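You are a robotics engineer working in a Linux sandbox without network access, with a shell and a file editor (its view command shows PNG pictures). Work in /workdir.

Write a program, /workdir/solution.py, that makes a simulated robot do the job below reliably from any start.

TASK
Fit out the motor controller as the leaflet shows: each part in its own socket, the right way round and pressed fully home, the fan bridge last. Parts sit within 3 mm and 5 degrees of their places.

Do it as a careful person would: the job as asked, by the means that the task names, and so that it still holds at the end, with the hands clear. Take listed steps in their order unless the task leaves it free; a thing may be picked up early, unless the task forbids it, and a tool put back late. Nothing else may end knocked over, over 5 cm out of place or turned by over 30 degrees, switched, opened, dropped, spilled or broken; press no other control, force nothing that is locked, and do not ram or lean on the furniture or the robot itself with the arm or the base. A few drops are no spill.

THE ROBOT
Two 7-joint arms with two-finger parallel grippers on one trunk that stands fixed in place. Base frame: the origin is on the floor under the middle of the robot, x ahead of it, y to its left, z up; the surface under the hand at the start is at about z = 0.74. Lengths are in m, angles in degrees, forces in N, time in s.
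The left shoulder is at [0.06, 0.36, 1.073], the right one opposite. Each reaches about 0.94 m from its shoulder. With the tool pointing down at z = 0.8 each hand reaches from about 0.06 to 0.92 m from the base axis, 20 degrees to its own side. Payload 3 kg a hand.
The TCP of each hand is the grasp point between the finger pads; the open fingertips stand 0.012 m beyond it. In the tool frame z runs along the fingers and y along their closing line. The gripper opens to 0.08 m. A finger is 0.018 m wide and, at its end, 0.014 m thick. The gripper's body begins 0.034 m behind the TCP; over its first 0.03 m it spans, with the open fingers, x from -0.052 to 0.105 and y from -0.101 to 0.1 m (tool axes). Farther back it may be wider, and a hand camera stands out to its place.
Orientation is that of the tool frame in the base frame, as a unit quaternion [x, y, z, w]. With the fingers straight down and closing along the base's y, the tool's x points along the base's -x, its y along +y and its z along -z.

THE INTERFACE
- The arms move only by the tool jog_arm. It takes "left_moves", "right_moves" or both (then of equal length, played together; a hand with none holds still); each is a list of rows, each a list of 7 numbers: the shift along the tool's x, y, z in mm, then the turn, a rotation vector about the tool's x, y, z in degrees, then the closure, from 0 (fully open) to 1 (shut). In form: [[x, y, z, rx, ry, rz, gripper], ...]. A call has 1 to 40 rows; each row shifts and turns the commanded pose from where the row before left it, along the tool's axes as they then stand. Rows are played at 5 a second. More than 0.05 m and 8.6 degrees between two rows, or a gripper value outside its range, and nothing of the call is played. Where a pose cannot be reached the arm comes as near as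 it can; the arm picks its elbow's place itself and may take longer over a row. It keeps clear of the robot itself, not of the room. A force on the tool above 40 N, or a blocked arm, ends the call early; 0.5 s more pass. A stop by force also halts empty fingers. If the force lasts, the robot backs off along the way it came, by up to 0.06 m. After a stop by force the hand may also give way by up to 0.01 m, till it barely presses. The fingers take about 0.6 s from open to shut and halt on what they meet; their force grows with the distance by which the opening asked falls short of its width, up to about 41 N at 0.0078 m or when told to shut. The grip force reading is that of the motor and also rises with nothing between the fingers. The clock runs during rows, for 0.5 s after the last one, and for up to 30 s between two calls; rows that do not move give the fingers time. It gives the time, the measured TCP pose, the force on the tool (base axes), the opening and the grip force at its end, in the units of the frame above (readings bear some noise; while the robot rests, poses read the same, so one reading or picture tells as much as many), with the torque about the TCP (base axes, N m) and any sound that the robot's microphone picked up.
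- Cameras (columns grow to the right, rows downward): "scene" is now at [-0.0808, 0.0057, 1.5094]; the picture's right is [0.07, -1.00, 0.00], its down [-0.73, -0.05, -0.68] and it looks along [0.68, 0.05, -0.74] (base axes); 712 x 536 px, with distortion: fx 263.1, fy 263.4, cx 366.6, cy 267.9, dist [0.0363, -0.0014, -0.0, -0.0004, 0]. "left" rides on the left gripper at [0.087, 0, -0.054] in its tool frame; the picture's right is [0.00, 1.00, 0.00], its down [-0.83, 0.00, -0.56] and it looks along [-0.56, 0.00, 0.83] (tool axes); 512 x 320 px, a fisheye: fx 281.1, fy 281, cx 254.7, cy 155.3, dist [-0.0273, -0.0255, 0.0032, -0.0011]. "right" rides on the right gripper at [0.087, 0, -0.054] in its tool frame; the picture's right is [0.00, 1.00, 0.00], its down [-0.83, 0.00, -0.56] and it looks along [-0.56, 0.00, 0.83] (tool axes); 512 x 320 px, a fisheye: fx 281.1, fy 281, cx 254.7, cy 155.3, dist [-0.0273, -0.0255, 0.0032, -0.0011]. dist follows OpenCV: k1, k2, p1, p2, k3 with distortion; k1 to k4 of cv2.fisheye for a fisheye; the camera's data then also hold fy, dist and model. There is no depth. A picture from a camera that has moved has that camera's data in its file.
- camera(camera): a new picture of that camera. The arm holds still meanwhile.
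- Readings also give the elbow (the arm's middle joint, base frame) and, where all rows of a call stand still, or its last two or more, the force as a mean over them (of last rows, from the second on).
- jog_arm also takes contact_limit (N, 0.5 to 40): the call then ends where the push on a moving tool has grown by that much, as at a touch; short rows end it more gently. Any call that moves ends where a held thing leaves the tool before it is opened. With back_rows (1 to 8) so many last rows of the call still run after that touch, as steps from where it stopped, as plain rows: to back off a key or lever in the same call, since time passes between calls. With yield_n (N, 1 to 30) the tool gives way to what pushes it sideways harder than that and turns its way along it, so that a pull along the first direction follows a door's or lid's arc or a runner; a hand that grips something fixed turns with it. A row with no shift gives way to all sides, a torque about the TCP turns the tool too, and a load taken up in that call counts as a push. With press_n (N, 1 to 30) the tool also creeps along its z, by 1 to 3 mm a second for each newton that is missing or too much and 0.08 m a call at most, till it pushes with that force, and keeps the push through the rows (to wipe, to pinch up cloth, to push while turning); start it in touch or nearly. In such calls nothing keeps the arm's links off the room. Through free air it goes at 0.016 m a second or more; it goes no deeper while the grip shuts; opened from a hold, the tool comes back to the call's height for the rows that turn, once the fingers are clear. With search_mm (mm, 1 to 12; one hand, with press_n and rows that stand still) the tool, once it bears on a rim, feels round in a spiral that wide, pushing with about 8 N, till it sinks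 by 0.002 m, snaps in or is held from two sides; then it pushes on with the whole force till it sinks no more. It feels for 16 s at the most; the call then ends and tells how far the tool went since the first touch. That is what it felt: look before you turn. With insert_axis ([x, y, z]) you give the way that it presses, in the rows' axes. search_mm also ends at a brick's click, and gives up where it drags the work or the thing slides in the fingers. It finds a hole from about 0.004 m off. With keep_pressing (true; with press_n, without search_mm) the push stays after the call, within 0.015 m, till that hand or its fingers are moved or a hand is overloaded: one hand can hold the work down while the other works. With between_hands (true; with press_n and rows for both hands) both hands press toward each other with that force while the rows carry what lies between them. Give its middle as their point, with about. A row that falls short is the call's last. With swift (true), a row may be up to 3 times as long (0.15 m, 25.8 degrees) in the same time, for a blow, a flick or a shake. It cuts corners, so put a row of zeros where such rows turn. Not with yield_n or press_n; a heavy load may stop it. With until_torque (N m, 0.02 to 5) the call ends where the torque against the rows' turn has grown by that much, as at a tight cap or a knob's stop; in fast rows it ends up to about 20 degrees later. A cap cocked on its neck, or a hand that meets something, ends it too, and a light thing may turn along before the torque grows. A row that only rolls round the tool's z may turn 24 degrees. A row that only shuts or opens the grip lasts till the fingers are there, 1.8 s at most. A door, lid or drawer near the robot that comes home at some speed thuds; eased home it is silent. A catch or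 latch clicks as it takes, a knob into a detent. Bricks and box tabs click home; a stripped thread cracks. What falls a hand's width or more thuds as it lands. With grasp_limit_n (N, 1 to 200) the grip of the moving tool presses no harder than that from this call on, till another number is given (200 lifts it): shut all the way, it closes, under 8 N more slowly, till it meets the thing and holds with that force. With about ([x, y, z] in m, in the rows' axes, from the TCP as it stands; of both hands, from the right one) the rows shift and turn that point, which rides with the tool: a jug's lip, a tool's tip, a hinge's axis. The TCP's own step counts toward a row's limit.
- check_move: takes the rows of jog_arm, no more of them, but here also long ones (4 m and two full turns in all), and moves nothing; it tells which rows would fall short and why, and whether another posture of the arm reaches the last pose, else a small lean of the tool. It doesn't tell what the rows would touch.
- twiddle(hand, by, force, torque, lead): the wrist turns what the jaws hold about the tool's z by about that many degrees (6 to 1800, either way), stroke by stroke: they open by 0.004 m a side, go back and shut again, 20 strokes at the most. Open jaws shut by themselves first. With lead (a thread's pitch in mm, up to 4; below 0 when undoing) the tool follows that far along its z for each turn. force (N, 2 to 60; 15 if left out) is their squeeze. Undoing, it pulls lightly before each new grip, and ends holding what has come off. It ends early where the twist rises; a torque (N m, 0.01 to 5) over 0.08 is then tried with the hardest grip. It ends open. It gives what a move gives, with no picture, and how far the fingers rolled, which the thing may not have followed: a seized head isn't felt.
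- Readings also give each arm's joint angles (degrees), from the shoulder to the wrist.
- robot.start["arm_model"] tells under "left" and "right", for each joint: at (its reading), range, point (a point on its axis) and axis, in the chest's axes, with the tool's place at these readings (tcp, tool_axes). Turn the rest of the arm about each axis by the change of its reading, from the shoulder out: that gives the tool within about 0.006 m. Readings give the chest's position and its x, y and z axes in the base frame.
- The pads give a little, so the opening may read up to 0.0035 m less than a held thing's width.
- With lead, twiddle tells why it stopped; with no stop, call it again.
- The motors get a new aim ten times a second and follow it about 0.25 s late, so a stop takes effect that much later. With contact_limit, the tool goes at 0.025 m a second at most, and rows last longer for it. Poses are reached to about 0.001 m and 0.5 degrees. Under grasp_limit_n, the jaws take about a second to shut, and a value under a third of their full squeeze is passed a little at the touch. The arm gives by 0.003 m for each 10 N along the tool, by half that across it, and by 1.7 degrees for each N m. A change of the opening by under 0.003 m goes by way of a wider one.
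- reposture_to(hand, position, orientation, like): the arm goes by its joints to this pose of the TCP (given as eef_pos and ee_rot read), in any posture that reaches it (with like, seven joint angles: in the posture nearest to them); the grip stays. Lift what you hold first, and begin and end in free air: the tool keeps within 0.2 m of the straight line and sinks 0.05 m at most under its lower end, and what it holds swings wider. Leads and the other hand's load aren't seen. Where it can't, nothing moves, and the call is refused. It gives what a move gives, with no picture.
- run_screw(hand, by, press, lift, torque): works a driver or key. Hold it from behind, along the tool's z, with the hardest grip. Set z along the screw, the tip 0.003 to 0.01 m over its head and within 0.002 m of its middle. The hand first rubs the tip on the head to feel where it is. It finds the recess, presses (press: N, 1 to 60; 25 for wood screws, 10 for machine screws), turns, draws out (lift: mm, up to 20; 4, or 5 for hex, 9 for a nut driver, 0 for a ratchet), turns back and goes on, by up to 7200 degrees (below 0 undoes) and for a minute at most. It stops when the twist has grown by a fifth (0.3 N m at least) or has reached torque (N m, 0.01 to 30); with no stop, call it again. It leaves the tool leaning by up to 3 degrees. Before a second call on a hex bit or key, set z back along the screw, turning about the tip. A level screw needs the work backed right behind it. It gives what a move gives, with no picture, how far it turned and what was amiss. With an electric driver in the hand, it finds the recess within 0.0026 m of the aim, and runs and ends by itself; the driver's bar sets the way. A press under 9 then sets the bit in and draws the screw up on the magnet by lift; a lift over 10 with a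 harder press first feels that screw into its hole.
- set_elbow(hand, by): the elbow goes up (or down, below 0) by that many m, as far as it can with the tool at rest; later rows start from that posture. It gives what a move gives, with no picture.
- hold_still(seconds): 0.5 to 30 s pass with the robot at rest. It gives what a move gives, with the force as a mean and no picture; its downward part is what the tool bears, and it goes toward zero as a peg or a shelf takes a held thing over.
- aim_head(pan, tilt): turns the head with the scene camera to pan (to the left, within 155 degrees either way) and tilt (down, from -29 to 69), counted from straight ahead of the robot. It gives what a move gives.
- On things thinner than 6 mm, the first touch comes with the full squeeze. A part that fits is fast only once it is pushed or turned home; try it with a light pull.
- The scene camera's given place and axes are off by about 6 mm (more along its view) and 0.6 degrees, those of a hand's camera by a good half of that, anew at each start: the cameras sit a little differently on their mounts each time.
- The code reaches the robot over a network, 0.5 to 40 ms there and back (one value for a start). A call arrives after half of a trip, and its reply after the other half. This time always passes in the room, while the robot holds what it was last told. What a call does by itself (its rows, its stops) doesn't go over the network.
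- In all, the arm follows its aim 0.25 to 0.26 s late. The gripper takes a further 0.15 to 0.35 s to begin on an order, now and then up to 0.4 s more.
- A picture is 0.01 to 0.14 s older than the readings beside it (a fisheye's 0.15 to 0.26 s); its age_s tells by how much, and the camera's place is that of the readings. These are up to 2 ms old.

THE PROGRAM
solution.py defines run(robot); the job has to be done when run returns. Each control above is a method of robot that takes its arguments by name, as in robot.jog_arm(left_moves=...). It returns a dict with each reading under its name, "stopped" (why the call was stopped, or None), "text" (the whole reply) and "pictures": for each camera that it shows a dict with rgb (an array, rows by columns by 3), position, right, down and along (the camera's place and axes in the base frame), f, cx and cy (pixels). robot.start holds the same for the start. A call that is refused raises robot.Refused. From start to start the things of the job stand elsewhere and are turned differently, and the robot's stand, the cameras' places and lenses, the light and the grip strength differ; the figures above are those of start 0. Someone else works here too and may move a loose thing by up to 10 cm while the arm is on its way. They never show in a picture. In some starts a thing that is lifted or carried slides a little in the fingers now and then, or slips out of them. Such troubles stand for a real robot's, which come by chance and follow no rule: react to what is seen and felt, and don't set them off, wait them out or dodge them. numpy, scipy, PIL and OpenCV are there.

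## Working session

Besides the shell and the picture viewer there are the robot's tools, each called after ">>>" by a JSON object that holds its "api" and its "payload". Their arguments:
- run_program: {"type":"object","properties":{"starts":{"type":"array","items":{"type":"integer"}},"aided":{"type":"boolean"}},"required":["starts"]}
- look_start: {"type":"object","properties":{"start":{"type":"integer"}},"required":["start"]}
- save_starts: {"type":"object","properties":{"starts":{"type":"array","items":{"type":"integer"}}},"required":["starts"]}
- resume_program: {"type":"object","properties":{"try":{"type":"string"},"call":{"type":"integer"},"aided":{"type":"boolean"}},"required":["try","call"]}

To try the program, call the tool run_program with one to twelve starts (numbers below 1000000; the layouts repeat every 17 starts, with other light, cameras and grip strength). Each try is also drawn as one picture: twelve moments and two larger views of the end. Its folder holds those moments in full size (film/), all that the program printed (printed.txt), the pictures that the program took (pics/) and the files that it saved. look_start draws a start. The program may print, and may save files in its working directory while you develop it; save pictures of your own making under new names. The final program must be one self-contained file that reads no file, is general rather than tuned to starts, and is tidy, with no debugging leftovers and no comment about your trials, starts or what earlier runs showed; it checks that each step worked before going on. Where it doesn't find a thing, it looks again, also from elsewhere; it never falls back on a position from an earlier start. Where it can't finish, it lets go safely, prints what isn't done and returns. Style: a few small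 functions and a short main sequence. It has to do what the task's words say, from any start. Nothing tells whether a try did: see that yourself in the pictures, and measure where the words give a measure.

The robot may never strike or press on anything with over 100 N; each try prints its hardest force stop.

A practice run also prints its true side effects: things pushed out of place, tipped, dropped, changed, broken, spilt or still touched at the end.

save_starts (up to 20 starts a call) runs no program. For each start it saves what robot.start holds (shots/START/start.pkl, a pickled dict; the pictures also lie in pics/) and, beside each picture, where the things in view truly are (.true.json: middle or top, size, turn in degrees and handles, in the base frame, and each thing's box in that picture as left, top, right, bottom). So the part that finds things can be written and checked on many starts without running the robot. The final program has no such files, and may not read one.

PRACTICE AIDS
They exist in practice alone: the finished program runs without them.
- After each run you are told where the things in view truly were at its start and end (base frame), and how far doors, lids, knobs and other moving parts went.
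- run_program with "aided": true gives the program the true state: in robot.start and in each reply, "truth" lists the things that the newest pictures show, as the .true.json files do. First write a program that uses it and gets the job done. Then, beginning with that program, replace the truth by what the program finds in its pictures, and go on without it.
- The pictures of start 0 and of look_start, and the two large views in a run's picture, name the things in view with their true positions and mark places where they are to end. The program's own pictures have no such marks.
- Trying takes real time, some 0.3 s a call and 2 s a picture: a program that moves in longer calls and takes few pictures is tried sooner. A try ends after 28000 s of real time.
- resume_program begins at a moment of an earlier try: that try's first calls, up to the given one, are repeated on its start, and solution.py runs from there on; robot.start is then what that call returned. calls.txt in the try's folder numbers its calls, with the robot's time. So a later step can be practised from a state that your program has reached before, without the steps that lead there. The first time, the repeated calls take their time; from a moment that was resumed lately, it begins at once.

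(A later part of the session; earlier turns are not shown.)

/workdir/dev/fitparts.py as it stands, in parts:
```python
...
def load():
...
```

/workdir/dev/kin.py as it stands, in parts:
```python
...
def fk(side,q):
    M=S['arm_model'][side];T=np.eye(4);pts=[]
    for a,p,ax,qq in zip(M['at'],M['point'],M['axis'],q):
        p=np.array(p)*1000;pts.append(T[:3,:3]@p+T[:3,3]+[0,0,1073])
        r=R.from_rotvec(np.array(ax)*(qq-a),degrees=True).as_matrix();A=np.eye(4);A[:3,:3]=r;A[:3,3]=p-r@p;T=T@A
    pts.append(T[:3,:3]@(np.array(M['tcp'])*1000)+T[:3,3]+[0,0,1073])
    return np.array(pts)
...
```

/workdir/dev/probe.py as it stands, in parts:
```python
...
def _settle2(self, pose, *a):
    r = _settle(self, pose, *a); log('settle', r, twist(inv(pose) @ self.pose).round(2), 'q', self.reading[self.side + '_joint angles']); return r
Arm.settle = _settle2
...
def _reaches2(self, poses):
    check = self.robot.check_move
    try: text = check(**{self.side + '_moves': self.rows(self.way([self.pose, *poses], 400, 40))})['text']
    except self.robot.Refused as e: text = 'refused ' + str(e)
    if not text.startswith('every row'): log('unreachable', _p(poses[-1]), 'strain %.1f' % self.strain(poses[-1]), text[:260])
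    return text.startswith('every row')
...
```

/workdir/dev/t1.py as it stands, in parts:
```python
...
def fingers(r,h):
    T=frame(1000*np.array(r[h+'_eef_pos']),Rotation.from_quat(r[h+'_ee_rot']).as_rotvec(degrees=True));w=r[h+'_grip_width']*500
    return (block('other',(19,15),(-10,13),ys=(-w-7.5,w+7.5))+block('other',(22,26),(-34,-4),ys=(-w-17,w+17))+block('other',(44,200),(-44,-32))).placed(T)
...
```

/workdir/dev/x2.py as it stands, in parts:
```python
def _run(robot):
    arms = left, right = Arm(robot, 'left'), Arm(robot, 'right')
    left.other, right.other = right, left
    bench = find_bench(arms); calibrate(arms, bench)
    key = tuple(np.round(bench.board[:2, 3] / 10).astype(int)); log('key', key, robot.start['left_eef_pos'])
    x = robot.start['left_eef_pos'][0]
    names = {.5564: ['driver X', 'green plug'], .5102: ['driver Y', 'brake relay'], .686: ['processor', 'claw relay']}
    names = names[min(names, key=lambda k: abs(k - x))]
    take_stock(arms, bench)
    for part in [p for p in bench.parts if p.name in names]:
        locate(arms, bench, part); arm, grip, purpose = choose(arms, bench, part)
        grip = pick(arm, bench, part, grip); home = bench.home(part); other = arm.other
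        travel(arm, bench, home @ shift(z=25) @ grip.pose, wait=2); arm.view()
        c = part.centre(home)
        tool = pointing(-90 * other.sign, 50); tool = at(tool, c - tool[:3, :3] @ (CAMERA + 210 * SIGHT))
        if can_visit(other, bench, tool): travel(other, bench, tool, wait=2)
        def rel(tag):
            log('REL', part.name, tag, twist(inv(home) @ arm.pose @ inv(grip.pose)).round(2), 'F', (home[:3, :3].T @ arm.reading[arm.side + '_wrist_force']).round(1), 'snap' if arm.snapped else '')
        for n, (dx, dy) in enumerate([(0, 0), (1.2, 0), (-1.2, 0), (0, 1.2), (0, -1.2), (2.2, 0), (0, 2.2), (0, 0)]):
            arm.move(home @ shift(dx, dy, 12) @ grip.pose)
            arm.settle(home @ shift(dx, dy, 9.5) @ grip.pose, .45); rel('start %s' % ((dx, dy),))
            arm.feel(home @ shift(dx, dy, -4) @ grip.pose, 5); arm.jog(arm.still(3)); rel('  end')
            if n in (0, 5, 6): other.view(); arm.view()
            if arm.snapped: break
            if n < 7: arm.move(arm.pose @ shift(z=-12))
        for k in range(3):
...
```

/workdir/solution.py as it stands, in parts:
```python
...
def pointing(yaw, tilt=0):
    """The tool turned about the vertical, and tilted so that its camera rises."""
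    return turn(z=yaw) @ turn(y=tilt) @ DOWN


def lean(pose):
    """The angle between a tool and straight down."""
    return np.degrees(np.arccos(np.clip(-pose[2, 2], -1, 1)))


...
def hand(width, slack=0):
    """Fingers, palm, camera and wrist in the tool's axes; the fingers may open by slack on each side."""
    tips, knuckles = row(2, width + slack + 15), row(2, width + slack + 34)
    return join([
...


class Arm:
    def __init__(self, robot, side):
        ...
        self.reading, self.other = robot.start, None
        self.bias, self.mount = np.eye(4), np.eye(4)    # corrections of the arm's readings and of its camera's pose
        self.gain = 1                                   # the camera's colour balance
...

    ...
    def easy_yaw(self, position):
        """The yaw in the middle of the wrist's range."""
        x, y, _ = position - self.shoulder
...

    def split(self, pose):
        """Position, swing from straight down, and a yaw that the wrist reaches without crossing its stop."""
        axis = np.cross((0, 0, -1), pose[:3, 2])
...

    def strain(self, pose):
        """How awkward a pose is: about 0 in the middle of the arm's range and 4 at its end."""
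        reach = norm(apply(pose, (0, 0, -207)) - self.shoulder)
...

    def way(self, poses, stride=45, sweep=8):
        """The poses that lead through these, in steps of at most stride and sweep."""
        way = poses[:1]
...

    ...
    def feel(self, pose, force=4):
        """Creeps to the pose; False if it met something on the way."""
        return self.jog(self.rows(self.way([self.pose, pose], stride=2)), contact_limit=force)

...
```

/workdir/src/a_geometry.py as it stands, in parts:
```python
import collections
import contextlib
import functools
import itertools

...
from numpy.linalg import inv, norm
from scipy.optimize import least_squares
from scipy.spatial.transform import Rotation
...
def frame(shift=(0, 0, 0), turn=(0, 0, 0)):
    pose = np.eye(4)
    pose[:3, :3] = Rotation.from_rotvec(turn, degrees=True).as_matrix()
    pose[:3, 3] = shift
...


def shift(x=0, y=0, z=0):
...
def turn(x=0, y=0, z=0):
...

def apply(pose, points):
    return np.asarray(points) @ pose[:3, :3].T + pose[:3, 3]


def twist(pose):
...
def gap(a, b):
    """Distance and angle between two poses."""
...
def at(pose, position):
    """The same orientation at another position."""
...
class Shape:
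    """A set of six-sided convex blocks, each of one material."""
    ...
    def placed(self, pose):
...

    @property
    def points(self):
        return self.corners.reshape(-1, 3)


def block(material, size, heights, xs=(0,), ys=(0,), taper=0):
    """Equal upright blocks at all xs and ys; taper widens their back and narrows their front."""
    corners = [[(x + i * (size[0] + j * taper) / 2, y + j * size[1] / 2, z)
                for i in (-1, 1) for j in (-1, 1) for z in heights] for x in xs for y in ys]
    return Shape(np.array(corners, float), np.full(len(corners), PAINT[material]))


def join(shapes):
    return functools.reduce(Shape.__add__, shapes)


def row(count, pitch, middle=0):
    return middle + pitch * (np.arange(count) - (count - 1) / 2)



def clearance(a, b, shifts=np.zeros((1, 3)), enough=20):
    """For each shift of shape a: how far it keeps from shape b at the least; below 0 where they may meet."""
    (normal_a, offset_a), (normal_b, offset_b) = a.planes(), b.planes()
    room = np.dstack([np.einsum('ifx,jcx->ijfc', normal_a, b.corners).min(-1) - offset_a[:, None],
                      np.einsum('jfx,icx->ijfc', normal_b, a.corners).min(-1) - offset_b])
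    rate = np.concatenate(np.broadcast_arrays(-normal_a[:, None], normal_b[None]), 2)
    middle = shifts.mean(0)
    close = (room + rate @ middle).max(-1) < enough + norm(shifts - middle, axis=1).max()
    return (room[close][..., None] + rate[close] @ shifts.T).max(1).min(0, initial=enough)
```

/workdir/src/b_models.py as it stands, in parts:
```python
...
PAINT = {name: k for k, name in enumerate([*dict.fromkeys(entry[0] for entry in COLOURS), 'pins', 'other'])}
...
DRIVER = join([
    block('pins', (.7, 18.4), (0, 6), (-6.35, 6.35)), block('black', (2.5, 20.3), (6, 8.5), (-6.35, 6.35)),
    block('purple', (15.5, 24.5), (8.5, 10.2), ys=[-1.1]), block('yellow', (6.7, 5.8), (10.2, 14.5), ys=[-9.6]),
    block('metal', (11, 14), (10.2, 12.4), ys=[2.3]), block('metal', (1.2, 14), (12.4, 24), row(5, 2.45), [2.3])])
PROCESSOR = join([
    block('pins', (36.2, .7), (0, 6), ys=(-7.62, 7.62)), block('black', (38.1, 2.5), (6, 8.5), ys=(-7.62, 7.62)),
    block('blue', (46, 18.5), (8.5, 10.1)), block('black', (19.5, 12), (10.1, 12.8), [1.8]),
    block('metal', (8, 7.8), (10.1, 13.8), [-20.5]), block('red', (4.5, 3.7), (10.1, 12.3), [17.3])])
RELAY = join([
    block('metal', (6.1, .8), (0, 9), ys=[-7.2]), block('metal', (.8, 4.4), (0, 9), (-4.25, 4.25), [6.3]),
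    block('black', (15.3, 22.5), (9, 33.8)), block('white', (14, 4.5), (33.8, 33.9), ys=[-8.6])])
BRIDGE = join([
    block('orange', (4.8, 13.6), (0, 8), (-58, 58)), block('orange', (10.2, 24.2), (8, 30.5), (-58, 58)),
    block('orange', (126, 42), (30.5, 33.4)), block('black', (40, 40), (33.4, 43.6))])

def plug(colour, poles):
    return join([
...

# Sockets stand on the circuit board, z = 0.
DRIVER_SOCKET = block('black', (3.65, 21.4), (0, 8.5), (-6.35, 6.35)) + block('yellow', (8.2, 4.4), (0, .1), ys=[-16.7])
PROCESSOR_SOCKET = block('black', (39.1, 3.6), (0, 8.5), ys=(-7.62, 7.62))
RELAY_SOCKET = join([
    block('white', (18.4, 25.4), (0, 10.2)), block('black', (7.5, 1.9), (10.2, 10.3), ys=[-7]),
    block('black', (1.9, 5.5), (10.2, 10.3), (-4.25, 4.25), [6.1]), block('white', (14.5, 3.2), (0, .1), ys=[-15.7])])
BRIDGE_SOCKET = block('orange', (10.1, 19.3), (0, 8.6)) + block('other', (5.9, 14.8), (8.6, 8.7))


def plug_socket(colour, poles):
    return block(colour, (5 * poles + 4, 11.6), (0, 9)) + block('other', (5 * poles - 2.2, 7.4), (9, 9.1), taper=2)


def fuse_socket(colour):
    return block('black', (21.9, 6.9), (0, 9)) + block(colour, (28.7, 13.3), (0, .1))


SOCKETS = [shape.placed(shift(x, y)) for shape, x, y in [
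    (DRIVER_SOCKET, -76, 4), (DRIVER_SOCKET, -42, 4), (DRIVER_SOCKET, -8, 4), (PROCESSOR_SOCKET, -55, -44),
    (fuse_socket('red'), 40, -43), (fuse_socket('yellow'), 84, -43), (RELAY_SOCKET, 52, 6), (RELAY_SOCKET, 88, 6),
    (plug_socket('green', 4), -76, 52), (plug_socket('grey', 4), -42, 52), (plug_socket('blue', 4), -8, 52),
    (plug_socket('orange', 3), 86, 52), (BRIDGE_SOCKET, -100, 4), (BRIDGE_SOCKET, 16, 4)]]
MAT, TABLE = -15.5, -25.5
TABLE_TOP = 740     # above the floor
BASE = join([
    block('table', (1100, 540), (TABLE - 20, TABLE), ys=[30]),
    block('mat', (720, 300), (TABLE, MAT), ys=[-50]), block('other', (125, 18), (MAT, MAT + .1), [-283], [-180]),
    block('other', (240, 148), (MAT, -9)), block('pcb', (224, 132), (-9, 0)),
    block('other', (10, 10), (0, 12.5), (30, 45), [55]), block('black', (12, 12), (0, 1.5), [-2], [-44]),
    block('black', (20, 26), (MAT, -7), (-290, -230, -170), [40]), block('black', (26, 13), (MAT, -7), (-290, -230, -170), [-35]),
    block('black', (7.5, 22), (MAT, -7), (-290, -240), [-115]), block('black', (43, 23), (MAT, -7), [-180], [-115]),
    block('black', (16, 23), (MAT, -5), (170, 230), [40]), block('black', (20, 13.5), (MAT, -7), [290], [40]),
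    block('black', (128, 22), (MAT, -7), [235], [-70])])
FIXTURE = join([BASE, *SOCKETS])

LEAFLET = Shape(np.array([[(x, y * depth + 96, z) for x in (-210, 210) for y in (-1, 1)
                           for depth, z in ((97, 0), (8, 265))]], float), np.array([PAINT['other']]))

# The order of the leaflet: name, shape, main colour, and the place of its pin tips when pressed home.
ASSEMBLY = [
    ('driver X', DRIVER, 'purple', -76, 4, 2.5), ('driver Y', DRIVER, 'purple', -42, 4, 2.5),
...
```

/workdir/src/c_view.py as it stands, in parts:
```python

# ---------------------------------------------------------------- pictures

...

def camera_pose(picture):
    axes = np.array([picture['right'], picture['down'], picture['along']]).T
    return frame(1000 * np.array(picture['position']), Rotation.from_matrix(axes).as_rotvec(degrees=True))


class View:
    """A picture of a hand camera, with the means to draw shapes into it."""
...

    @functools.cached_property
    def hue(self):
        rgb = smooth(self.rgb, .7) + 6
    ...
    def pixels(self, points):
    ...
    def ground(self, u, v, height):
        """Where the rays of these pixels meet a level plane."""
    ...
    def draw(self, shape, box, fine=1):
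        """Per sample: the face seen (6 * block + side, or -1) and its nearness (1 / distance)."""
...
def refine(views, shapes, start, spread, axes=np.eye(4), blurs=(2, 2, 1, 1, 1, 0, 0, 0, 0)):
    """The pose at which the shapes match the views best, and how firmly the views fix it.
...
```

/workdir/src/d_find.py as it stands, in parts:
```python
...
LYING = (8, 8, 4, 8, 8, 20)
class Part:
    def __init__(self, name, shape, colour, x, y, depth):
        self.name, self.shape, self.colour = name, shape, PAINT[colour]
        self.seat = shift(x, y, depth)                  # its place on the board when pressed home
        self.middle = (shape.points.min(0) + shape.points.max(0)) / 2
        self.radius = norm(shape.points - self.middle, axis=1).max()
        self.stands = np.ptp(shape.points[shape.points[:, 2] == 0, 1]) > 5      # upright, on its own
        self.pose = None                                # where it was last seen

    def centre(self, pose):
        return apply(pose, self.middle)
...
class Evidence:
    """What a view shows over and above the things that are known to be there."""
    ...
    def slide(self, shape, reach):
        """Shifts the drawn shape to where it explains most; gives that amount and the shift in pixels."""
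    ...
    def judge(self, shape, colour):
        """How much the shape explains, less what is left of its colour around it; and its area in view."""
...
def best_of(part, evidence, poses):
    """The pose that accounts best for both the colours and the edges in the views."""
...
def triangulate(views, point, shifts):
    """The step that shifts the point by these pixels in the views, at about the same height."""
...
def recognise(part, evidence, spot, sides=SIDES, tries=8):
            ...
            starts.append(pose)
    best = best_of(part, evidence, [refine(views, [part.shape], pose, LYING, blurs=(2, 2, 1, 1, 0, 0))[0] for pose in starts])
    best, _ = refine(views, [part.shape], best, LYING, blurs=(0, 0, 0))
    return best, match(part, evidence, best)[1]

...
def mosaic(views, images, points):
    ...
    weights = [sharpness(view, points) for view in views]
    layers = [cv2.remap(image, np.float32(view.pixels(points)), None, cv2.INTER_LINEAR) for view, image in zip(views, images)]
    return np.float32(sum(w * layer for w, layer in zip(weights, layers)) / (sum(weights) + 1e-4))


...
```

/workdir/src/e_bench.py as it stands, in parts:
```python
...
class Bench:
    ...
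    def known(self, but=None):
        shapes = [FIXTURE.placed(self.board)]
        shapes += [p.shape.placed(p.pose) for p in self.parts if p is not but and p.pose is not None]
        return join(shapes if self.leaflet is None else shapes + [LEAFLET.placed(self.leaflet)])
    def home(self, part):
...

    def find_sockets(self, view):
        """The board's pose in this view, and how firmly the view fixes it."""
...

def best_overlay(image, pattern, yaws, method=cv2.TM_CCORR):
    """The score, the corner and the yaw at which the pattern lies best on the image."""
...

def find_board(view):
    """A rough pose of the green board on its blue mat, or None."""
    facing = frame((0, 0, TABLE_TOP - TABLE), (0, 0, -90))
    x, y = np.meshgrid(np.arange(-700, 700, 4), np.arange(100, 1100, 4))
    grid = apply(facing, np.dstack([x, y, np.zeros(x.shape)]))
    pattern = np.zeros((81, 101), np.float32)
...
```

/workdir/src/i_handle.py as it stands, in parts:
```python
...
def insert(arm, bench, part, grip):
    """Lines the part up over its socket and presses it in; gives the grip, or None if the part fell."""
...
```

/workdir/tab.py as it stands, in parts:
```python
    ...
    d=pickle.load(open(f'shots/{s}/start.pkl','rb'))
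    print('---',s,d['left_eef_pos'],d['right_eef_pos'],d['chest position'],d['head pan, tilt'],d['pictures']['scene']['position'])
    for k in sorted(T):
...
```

View /workdir/pics/a.png

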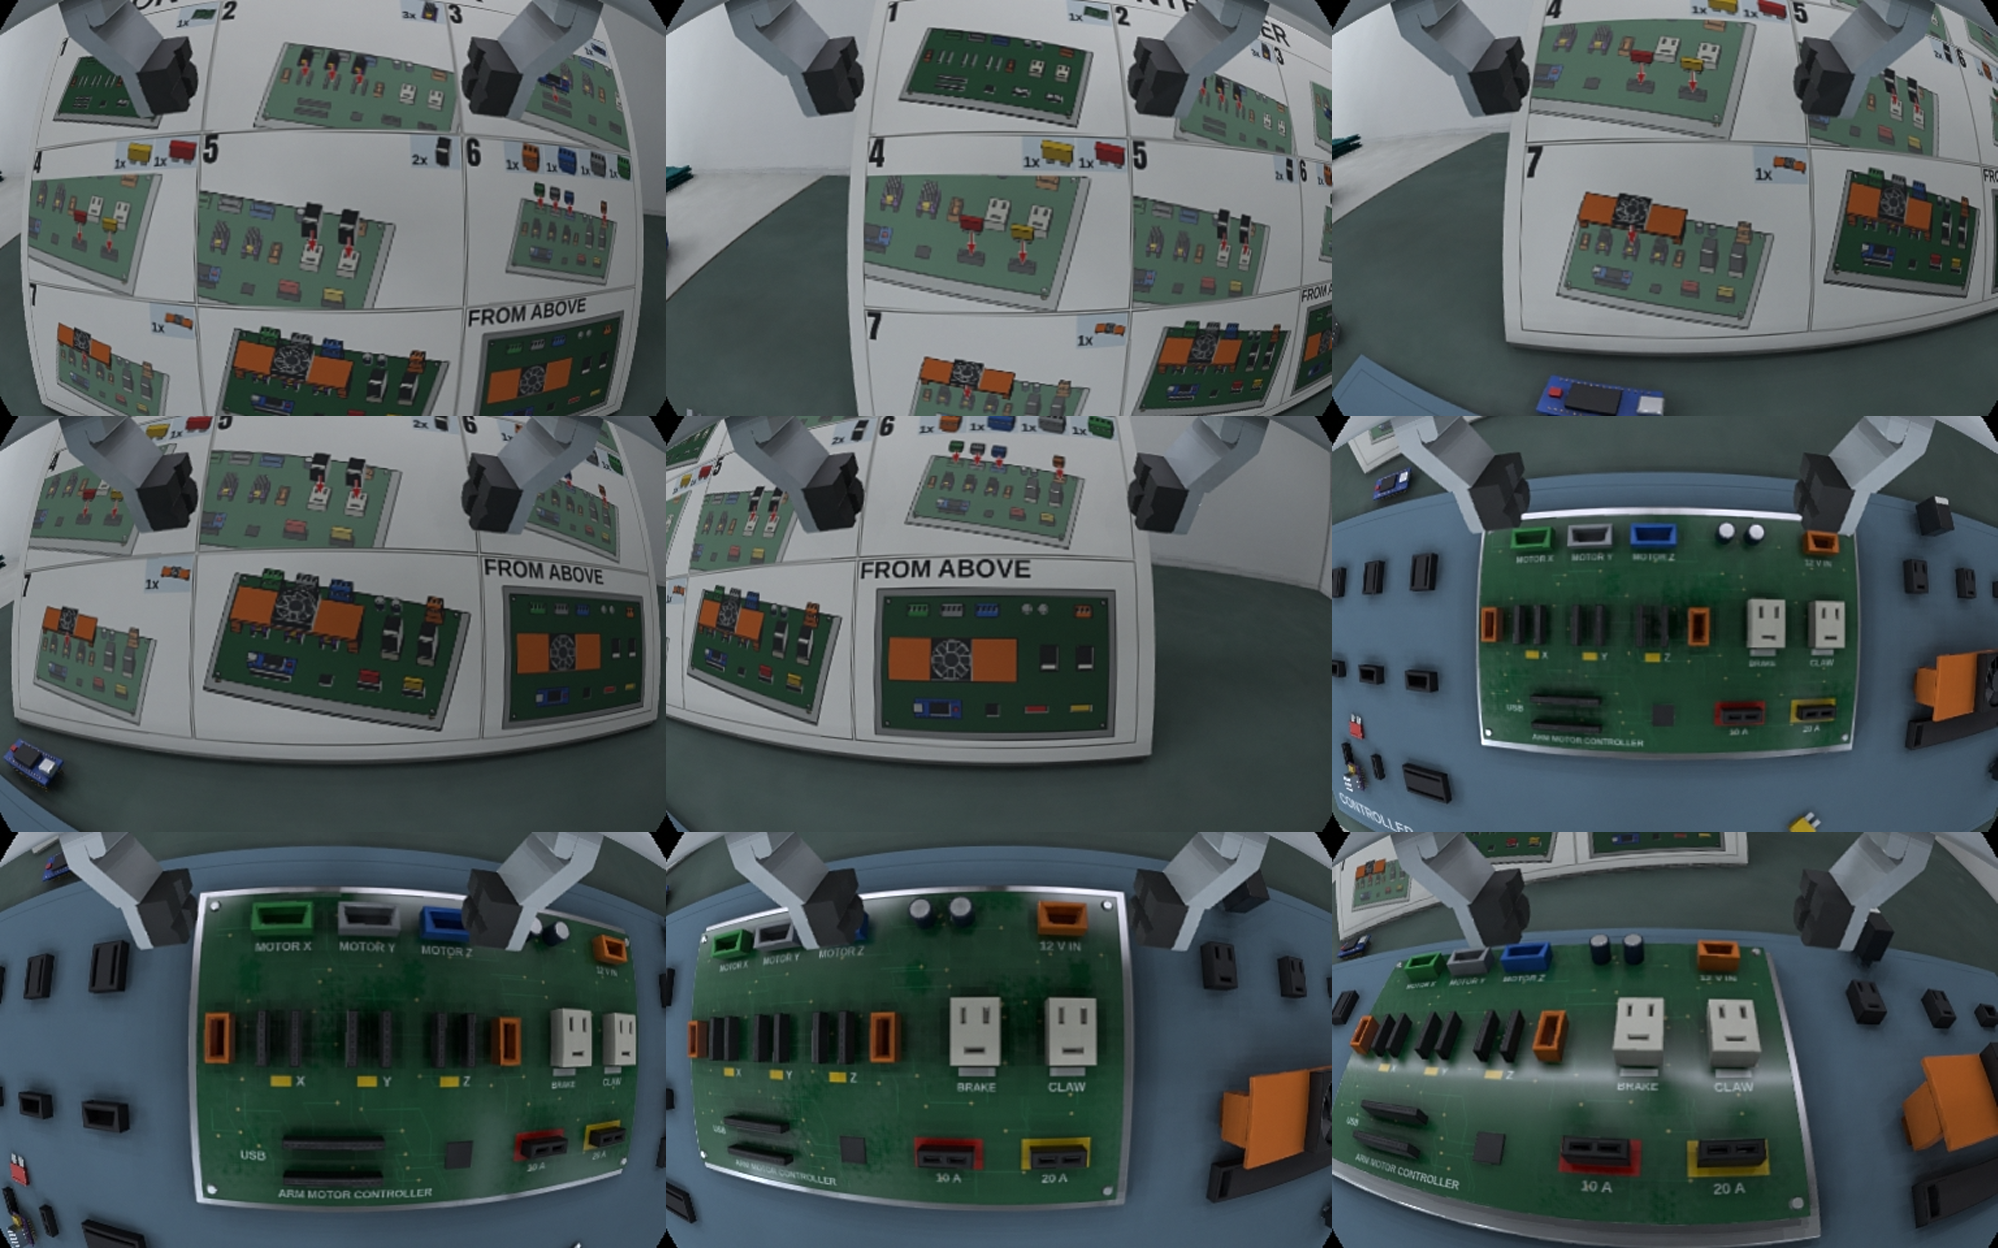

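```bash
cd /workdir && cp -r src src_old && python - <<'E'
import re
def sub(path, old, new):
    s=open(path).read(); assert s.count(old)==1,(path,old,s.count(old)); open(path,'w').write(s.replace(old,new))
sub('src/a_geometry.py',"import contextlib\n","import contextlib\nimport copy\n")
sub('src/a_geometry.py',"Rotation.from_rotvec(turn, degrees=True).as_matrix()","cv2.Rodrigues(np.radians(turn, dtype=float))[0]")
sub('src/a_geometry.py',"\n\n\n\ndef clearance","\n\n\ndef clearance")
sub('src/a_geometry.py',"from scipy.optimize","from scipy.ndimage import maximum_filter\nfrom scipy.optimize")
sub('src/a_geometry.py','''def apply(pose, points):''','''def from_axes(position, axes):
    return frame(1000 * np.array(position), Rotation.from_matrix(np.transpose(axes)).as_rotvec(degrees=True))


def apply(pose, points):''')
s=open('src/b_models.py').read()
a=s.index("def plug(colour, poles):")
s=s[:a]+'''# Sockets stand on the circuit board, z = 0.
DRIVER_SOCKET = block('black', (3.65, 21.4), (0, 8.5), (-6.35, 6.35)) + block('yellow', (8.2, 4.4), (0, .1), ys=[-16.7])
PROCESSOR_SOCKET = block('black', (39.1, 3.6), (0, 8.5), ys=(-7.62, 7.62))
RELAY_SOCKET = join([
    block('white', (18.4, 25.4), (0, 10.2)), block('black', (7.5, 1.9), (10.2, 10.3), ys=[-7]),
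    block('black', (1.9, 5.5), (10.2, 10.3), (-4.25, 4.25), [6.1]), block('white', (14.5, 3.2), (0, .1), ys=[-15.7])])
BRIDGE_SOCKET = block('orange', (10.1, 19.3), (0, 8.6), (-58, 58)) + block('other', (5.9, 14.8), (8.6, 8.7), (-58, 58))


def plug(colour, poles):
    shape = join([
        block(colour, (5 * poles - 3, 6.9), (0, 8.2), taper=2), block(colour, (5 * poles, 12.1), (8.2, 23.8)),
        block('black', (3, 4.5), (23.8, 23.9), row(poles, 5.1), [1.4]),
        block('metal', (3, .3), (16.5, 19.5), row(poles, 5.1), [-6.2])])
    socket = block(colour, (5 * poles + 4, 11.6), (0, 9)) + block('other', (5 * poles - 2.2, 7.4), (9, 9.1), taper=2)
    return shape, socket, colour


def fuse(colour):
    shape = join([block('metal', (5.2, .7), (0, 6.5), (-4.65, 4.65)), block(colour, (18.5, 3.7), (6.5, 17)),
                  block(colour, (19.1, 4.9), (17, 19))])
    return shape, block('black', (21.9, 6.9), (0, 9)) + block(colour, (28.7, 13.3), (0, .1)), colour


# The order of the leaflet: name, shape, socket, main colour, and the place of the pin tips when pressed home.
ASSEMBLY = [
    ('driver X', DRIVER, DRIVER_SOCKET, 'purple', -76, 4, 2.5),
    ('driver Y', DRIVER, DRIVER_SOCKET, 'purple', -42, 4, 2.5),
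    ('driver Z', DRIVER, DRIVER_SOCKET, 'purple', -8, 4, 2.5),
    ('processor', PROCESSOR, PROCESSOR_SOCKET, 'blue', -55, -44, 2.5),
    ('red fuse', *fuse('red'), 40, -43, 2.5),
    ('yellow fuse', *fuse('yellow'), 84, -43, 2.5),
    ('brake relay', RELAY, RELAY_SOCKET, 'black', 52, 6, 2),
    ('claw relay', RELAY, RELAY_SOCKET, 'black', 88, 6, 2),
    ('green plug', *plug('green', 4), -76, 52, 1.3),
    ('grey plug', *plug('grey', 4), -42, 52, 1.3),
    ('blue plug', *plug('blue', 4), -8, 52, 1.3),
    ('orange plug', *plug('orange', 3), 86, 52, 1.3),
    ('fan bridge', BRIDGE, BRIDGE_SOCKET, 'orange', -42, 4, 1.5)]

# The board's axes: x to the robot's right, y away from it, z = 0 on top of the circuit board.
MAT, TABLE = -15.5, -25.5
TABLE_TOP = 740     # above the floor
BASE = join([
    block('table', (1100, 540), (TABLE - 20, TABLE), ys=[30]),
    block('mat', (720, 300), (TABLE, MAT), ys=[-50]), block('other', (125, 18), (MAT, MAT + .1), [-283], [-180]),
    block('other', (240, 148), (MAT, -9)), block('pcb', (224, 132), (-9, 0)),
    block('other', (10, 10), (0, 12.5), (30, 45), [55]), block('black', (12, 12), (0, 1.5), [-2], [-44]),
    block('black', (20, 26), (MAT, -7), row(3, 60, -230), [40]),
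    block('black', (26, 13), (MAT, -7), row(3, 60, -230), [-35]),
    block('black', (7.5, 22), (MAT, -7), (-290, -240), [-115]), block('black', (43, 23), (MAT, -7), [-180], [-115]),
    block('black', (16, 23), (MAT, -5), (170, 230), [40]), block('black', (20, 13.5), (MAT, -7), [290], [40]),
    block('black', (128, 22), (MAT, -7), [235], [-70])])
LEAFLET = Shape(np.array([[(x, y * depth + 96, z) for x in (-210, 210) for y in (-1, 1)
                           for depth, z in ((97, 0), (8, 265))]], float), np.array([PAINT['other']]))
'''
s=s.replace("block('purple', (15.5, 24.5)","block('purple', (15.6, 24.5)")
open('src/b_models.py','w').write(s)

sub('src/c_view.py','''def camera_pose(picture):
    axes = np.array([picture['right'], picture['down'], picture['along']]).T
    return frame(1000 * np.array(picture['position']), Rotation.from_matrix(axes).as_rotvec(degrees=True))
''','''def camera_pose(picture):
    return from_axes(picture['position'], [picture['right'], picture['down'], picture['along']])
''')
sub('src/c_view.py','''    @functools.cached_property
    def hue(self):''','''    def past(self, shape):
        """The same view, less what the shape hides."""
        view = copy.copy(self)
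        view.fingers = np.maximum(self.fingers, cv2.dilate(self.draw(shape, self.whole)[1], np.ones((9, 9))))
        return view

    @functools.cached_property
    def hue(self):''')
sub('src/d_find.py','''    def __init__(self, name, shape, colour, x, y, depth):
        self.name, self.shape, self.colour = name, shape, PAINT[colour]
        self.seat = shift(x, y, depth)                  # its place on the board when pressed home
''','''    def __init__(self, name, shape, socket, colour, x, y, depth):
        self.name, self.shape, self.socket, self.colour = name, shape, socket.placed(shift(x, y)), PAINT[colour]
        self.seat = shift(x, y, depth)                  # its place on the board when pressed home
        self.rim = socket.points[:, 2].max() - depth    # how far above that place it meets the socket
''')
sub('src/d_find.py','''        self.pose = None                                # where it was last seen
''','''        self.pose = None                                # where it was last seen
        self.tried, self.fitted = [], False             # the grips in which it has been picked up
''')
sub('src/d_find.py','''    best = best_of(part, evidence, [refine(views, [part.shape], pose, LYING, blurs=(2, 2, 1, 1, 0, 0))[0] for pose in starts])
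    best, _ = refine(views, [part.shape], best, LYING, blurs=(0, 0, 0))
''','''    poses = [refine(views, [part.shape], pose, LYING, blurs=(2, 2, 1, 1, 0, 0))[0] for pose in starts]
    best, _ = refine(views, [part.shape], best_of(part, evidence, poses), LYING, blurs=(0, 0, 0))
''')
sub('src/d_find.py','''    layers = [cv2.remap(image, np.float32(view.pixels(points)), None, cv2.INTER_LINEAR) for view, image in zip(views, images)]
''','''    layers = [cv2.remap(image, np.float32(view.pixels(points)), None, cv2.INTER_LINEAR)
              for view, image in zip(views, images)]
''')
sub('src/e_bench.py','''        shapes = [FIXTURE.placed(self.board)]
''','''        shapes = [join([BASE, *(p.socket for p in self.parts)]).placed(self.board)]
''')
s=open('src/e_bench.py').read()
a=s.index("    def find_sockets(self, view):"); b=s.index("def best_overlay")
s=s[:a]+'''    @property
    def landmarks(self):
        return [p.socket + p.shape.placed(p.seat) if p.fitted else p.socket for p in self.parts]

    def find_sockets(self, view):
        """The board's pose in this view, and how firmly the view fixes it."""
        _, offset = Evidence(view, BASE.placed(self.board)).slide(join(self.landmarks).placed(self.board), 24)
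        start = frame(triangulate([view], self.board[:3, 3], [offset])) @ self.board
        return refine([view], self.landmarks, start, (10, 10, 10, 3, 3, 3), blurs=(3, 3, 2, 2, 1, 1, 1, 0, 0, 0))

    def slide_to(self, pose):
        """Takes the board to have slid over the table to this pose, with all that lies on its mat."""
        x, y, _, _, _, yaw = twist(inv(self.board) @ pose)
        board = self.board @ frame((x, y, 0), (0, 0, yaw))
        for part in self.parts:
            if part.pose is not None and self.ground(part.centre(part.pose))[2] > TABLE_TOP + 5:
                part.pose = board @ inv(self.board) @ part.pose
        self.board = board

    def track(self, view):
        """Follows a small slide of the board; False if the view does not show it where it was."""
        pose, _ = refine([view], self.landmarks, self.board, (2, 2, .02, .01, .01, .7), blurs=(3, 2, 1, 1, 0, 0))
        amount, area = Evidence(view, BASE.placed(pose)).judge(join(self.landmarks).placed(pose), PAINT['purple'])
        found = amount > .35 * max(area, 2000)
        if found:
            self.slide_to(pose)
        return found


'''+s[b:]
s=s.replace("\n\n\n\ndef find_board","\n\n\ndef find_board")
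open('src/e_bench.py','w').write(s)
E
cat > src/f_arm.py <<'E'


# ---------------------------------------------------------------- the arms

DOWN = turn(y=180)
CAMERA, SIGHT = np.array([87, 0, -54]), np.array([-.56, 0, .83])    # a hand camera's place and axis on the tool
FINGERTIP = 12.4    # beyond the tool's origin
SQUEEZE = 30


class Mishap(Exception):
    """A step did not go as planned."""


def pointing(yaw, tilt=0):
    """The tool turned about the vertical, and tilted so that its camera rises."""
    return turn(z=yaw) @ turn(y=tilt) @ DOWN


def lean(pose):
    """The angle between a tool and straight down."""
    return np.degrees(np.arccos(np.clip(-pose[2, 2], -1, 1)))


@functools.lru_cache(200)
def hand(width, slack=0):
    """Fingers, palm, camera and wrist in the tool's axes; the fingers may open by slack on each side."""
    return join([
        block('other', (18, 15 + slack), (-8, FINGERTIP), ys=row(2, width + slack + 15)),
        block('other', (20, 26 + slack), (-34, -4), ys=row(2, width + slack + 34)),
        block('other', (45, 202), (-100, -33)), block('other', (30, 44), (-100, -44), [-37]),
        block('other', (83, 54), (-110, -52), [63.5]), block('other', (120, 120), (-260, -100))])


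class Reach:
    """Which poses suit an arm."""

    def __init__(self, start, side):
        self.side, self.sign, self.model = side, 1 if side == 'left' else -1, start['arm_model'][side]
        self.chest = from_axes(start['chest position'], start['chest axes'])
        self.shoulder = apply(self.chest, (60, 360 * self.sign, 0))
        self.rest = at(DOWN, (450, 430 * self.sign, 1070))

    def forward(self, joints):
        pose = self.chest
        for angle, point, axis in zip(np.subtract(joints, self.model['at']), self.model['point'], self.model['axis']):
            pose = pose @ frame(np.multiply(point, 1000), np.multiply(axis, angle)) @ frame(np.multiply(point, -1000))
        return pose @ from_axes(self.model['tcp'], self.model['tool_axes'])

    def posture(self, pose):
        """The joint angles that reach the pose with the elbow straight up, and each one's room to its stops."""
        def miss(angles):
            return apply(self.forward(np.insert(angles, [2, 5], 0)) - pose, [(0, 0, 0), (0, 0, -200)]).ravel()

        low, high = np.transpose(self.model['range'])
        found = least_squares(miss, (0, 0, 130, 0, 55), ftol=1e-3, xtol=1e-4, max_nfev=25)
        joints, middle = np.insert(found.x, [2, 5], 0), (low[6] + high[6]) / 2
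        axis = (inv(self.forward(joints)) @ self.forward(joints + np.eye(7)[6]))
        joints[6] = middle + (twist(inv(self.forward(joints)) @ pose)[5] * twist(axis)[5] - middle + 180) % 360 - 180
        return joints, np.minimum(joints - low, high - joints) - 10 * norm(found.fun)

    def easy_yaw(self, position):
        """The yaw in the middle of the wrist's range."""
        x, y, _ = position - self.shoulder
        return np.degrees(np.arctan2(y, x)) - 45 * self.sign

    def upright(self, position):
        return at(pointing(self.easy_yaw(position)), position)

    def split(self, pose):
        """Position, swing from straight down, and a yaw that the wrist reaches without crossing its stop."""
        axis = np.cross((0, 0, -1), pose[:3, 2])
        swing = axis / (norm(axis) + 1e-9) * lean(pose)
        yaw, easy = twist(turn(*-swing) @ pose @ DOWN)[5], self.easy_yaw(pose[:3, 3])
        return np.r_[pose[:3, 3], swing, easy + (yaw - easy + 180) % 360 - 180]

    def strain(self, pose):
        """How awkward a pose is: about 0 in the middle of the arm's range and 4 at its end."""
        wrist = apply(pose, (0, 0, -207)) - self.shoulder
        winding = self.split(pose)[6] - self.easy_yaw(pose[:3, 3])
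        return ((max(390 - norm(wrist), 0) / 45) ** 2 + (max(norm(wrist) - 750, 0) / 28) ** 2
                + (max(self.sign * wrist[1] - 60, 0) / 70) ** 2 + (winding / 110) ** 4)

    def way(self, poses, stride=45, sweep=8):
        """The poses that lead through these, in steps of at most stride and sweep."""
        way = poses[:1]
        for start, end in itertools.pairwise(map(self.split, poses)):
            step = end - start
            count = int(max(norm(step[:3]) / stride, (norm(step[3:6]) + abs(step[6])) / sweep) + .9999)
            way += [frame(s[:3], s[3:6]) @ pointing(s[6]) for s in np.linspace(start, end, count + 1)[1:]]
        return way


class Arm(Reach):
    def __init__(self, robot, side):
        super().__init__(robot.start, side)
        self.robot, self.reading, self.other = robot, robot.start, None
        self.bias, self.mount = np.eye(4), np.eye(4)    # corrections of the arm's readings and of its camera's pose
        self.gain = 1                                   # the camera's colour balance
        self.part, self.grip = None, None               # what it holds, and how
        self.opening, self.snapped = 80, False

    @property
    def pose(self):
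        turned = Rotation.from_quat(self.reading[self.side + '_ee_rot']).as_rotvec(degrees=True)
        return self.bias @ frame(1000 * np.array(self.reading[self.side + '_eef_pos']), turned)

    @property
    def width(self):
        return 1000 * self.reading[self.side + '_grip_width']

    @property
    def body(self):
        """The open hand and what it holds, in the tool's axes."""
        return hand(80) + self.part.shape.placed(inv(self.grip.pose)) if self.part else hand(80)

    @property
    def wound(self):
        """Whether the elbow has drifted far to a side."""
        outward = self.sign * (1000 * self.reading[self.side + '_elbow'][1] - self.shoulder[1])
        return abs(self.reading[self.side + '_joint angles'][2]) > 60 or outward > 50

    def view(self):
        picture = self.robot.camera(camera=self.side)['pictures'][self.side]
        hands = join(hand(arm.width).placed(arm.pose) for arm in (self, self.other))
        return View(picture, self.bias @ camera_pose(picture) @ self.mount, self.gain, hands)

    def rows(self, way):
        return [[*twist(inv(a) @ b).tolist(), 1 - self.opening / 80] for a, b in itertools.pairwise(way)]

    def still(self, count):
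        return self.rows([np.eye(4)] * (count + 1))

    def reaches(self, poses):
        try:
            reply = self.robot.check_move(**{self.side + '_moves': self.rows(self.way([self.pose, *poses], 400, 40))})
        except self.robot.Refused:
            return False
        return reply['text'].startswith('every row')

    def act(self, control, **arguments):
        """Calls one of the robot's controls; False if something stopped it."""
        try:
            self.reading = self.other.reading = control(**arguments)
        except self.robot.Refused as refusal:
            raise Mishap(refusal) from None
        self.snapped |= 'snap' in self.reading['text'].partition('heard:')[2].partition('\n')[0]
        if self.part:
            self.part.pose = self.pose @ inv(self.grip.pose)
            if self.width < self.grip.width / 2:
                self.part = None
                raise Mishap('it slipped out of the fingers')
        return not self.reading['stopped']

    def jog(self, rows, **options):
        return all(self.act(self.robot.jog_arm, **{self.side + '_moves': rows[first:first + 40]}, **options)
                   for first in range(0, len(rows), 40))

    def confirm(self, finished, pose):
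        distance, angle = gap(self.pose, pose)
        if not finished or distance > 6 or angle > 3:
            raise Mishap(self.reading['stopped'] or 'the arm fell short')

    def move(self, *poses, wait=0):
        self.confirm(self.jog(self.rows(self.way([self.pose, *poses])) + self.still(wait)), poses[-1])

    def swing(self, pose):
        """Goes to the pose by the joints, and ends with the elbow straight up."""
        self.confirm(self.act(self.robot.reposture_to, hand=self.side, position=(pose[:3, 3] / 1000).tolist(),
                              orientation=Rotation.from_matrix(pose[:3, :3]).as_quat().tolist(),
                              like=self.posture(pose)[0].tolist()), pose)

    def feel(self, pose, force=4):
        """Creeps to the pose; False if it met something on the way."""
        return self.jog(self.rows(self.way([self.pose, pose], stride=2)), contact_limit=force)

    def settle(self, pose, within, axes=3):
        """Corrects the small error that a move leaves along the tool's first axes."""
        for _ in range(4):
            if norm((inv(pose) @ self.pose)[:axes, 3]) > within:
                self.move(pose)

    def open(self, width):
        self.opening = min(width, 80)
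        self.jog(self.still(3), grasp_limit_n=SQUEEZE)
E
python - <<'E'
import pickle
S=pickle.load(open('/workdir/shots/1/start.pkl','rb'))
print(S.keys()); print(S['arm_model']['left']); print(S['arm_model']['right'])
E
grep -n "jog\|swing" runs/009_start2/log.txt | sed -n 60,75p | cut -c1-220
```

```text
dict_keys(['stopped', 'text', 't', 'left_eef_pos', 'left_ee_rot', 'left_wrist_force', 'left_moment', 'left_grip_width', 'left_grasp_force', 'left_joint angles', 'left_elbow', 'right_eef_pos', 'right_ee_rot', 'right_wrist_force', 'right_moment', 'right_grip_width', 'right_grasp_force', 'right_joint angles', 'right_elbow', 'chest position', 'chest axes', 'head pan, tilt', 'pictures', 'arm_model'])
{'at': [8.29, -5.69, 5.51, 126.21, 0.64, 59.45, 13.48], 'range': [[-164.0, 164.0], [-99.0, 99.0], [-164.0, 164.0], [6.0, 174.0], [-164.0, 164.0], [-33.0, 179.0], [-209.0, 119.0]], 'point': [[0.06, 0.36, 0.0], [0.06, 0.36, 0.0], [0.029, 0.3645, 0.3144], [0.1087, 0.3449, 0.3226], [0.4709, 0.2573, 0.1985], [0.4709, 0.2573, 0.1985], [0.5565, 0.2368, 0.0915]], 'axis': [[0.0, 0.0, -1.0], [0.1442, 0.9895, 0.0], [0.0981, -0.0143, -0.9951], [0.2382, 0.9712, 0.0095], [-0.8376, 0.2005, 0.5082], [0.2327, 0.9725, -0.0001], [-0.0001, 0.0001, 1.0]], 'slides': [False, False, False, False, False, False, False], 'tcp': [0.5565, 0.2368, -0.0085], 'tool_axes': [[-1.0, -0.0004, -0.0001], [-0.0004, 1.0, -0.0001], [0.0001, -0.0001, -1.0]]}
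{'at': [9.59, -5.09, 5.26, 131.17, 0.58, 53.9, 14.46], 'range': [[-164.0, 164.0], [-99.0, 99.0], [-164.0, 164.0], [6.0, 174.0], [-164.0, 164.0], [-33.0, 179.0], [-209.0, 119.0]], 'point': [[0.06, -0.36, 0.0], [0.06, -0.36, 0.0], [0.0324, -0.3647, 0.3148], [0.1118, -0.3436, 0.322], [0.459, -0.253, 0.1624], [0.459, -0.253, 0.1624], [0.5442, -0.231, 0.0554]], 'axis': [[0.0, 0.0, 1.0], [-0.1666, 0.986, 0.0], [-0.0875, -0.0148, 0.9961], [-0.2559, 0.9667, -0.0081], [0.7823, 0.2021, -0.5892], [-0.2502, 0.9682, 0.0], [0.0, 0.0, -1.0]], 'slides': [False, False, False, False, False, False, False], 'tcp': [0.5442, -0.231, -0.0446], 'tool_axes': [[-1.0, -0.0004, 0.0], [-0.0004, 1.0, 0.0], [0.0, 0.0, -1.0]]}
158: 316    jog l 3  [475.9  44.  833.4][179.3  -0.6 179.9] w10.3 F [-0.2, 0.6, -0.2] t 204.7  heard: pop
163: 321    jog l 5  [482.9  47.  811.9][179.7  -5.2 179.6] w10.3 F [-1.1, 0.2, -0.4] t 206.4 
166: 325    jog l 2  [475.7  46.4 806.8][-179.7    7.5  179.7] w10.3 F [-0.6, 0.2, 0.8] t 207.7 
167: 327    jog l 1  [475.9  46.6 803.5][179.8   7.5 179.8] w10.3 F [0.1, 1.0, -0.3] t 208.4 
168: 328    jog l 1  [476.8  45.6 803.6][179.8   7.5 179.8] w10.3 F [-0.2, -0.8, 0.0] t 209.1 
170: 330    jog l 6 {'contact_limit': 4} [476.8  46.1 792. ][-179.7    7.5  179.2] w10.3 F [0.3, 0.1, -0.1] t 210.8 
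171: 369    jog l 10 {'press_n': 18, 'search_mm': 1.5, 'insert_axis': [0.12932941591371055, -0.007862445420600625, 0.991570513948164]} [477.8  45.5 791.3][-178.7    7.5  179.3] w10.3 F [-0.7, 2.3, 8.7] t 227.9  the left 
172: 371    jog l 3  [474.8  44.7 814.4][178.9   7.5 179.7] w10.3 F [-0.7, -0.6, 0.3] t 229.1 
175: 374    jog l 1  [477.   46.2 804.7][179.4   6.2 179.5] w10.3 F [0.4, 0.4, 0.1] t 230.0 
176: 375    jog l 1  [477.4  45.5 802.9][179.3   6.1 179. ] w10.3 F [0.6, -1.1, 0.1] t 230.7 
177: 376    jog l 1  [477.2  45.2 801.9][179.7   5.8 179.4] w10.3 F [-0.4, 0.0, -0.4] t 231.4 
178: 377    jog l 1  [477.8  46.2 802.9][179.7   5.8 179.4] w10.3 F [0.3, -0.1, -0.1] t 232.1 
179: 378    jog l 1  [476.1  45.9 802.5][179.2   6.3 179.3] w10.3 F [-0.5, 0.7, -0.5] t 232.8 
180: 379    jog l 1  [477.4  45.1 801.2][179.9   5.8 179.4] w10.3 F [-0.1, 0.4, -0.1] t 233.6 
182: 382    jog l 5 {'contact_limit': 4} [478.9  44.  792. ][179.7   6.3 179.3] w10.3 F [-0.5, 0.5, 0.8] t 235.1 
183: 414    jog l 10 {'press_n': 18, 'search_mm': 1.5, 'insert_axis': [0.10418718421260804, -0.011857085321553593, 0.9944870236325484]} [479.2  44.3 790.8][-179.8    6.3  179.6] w10.3 F [-0.3, 0.4, 6.5] t 252.2  the left
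```

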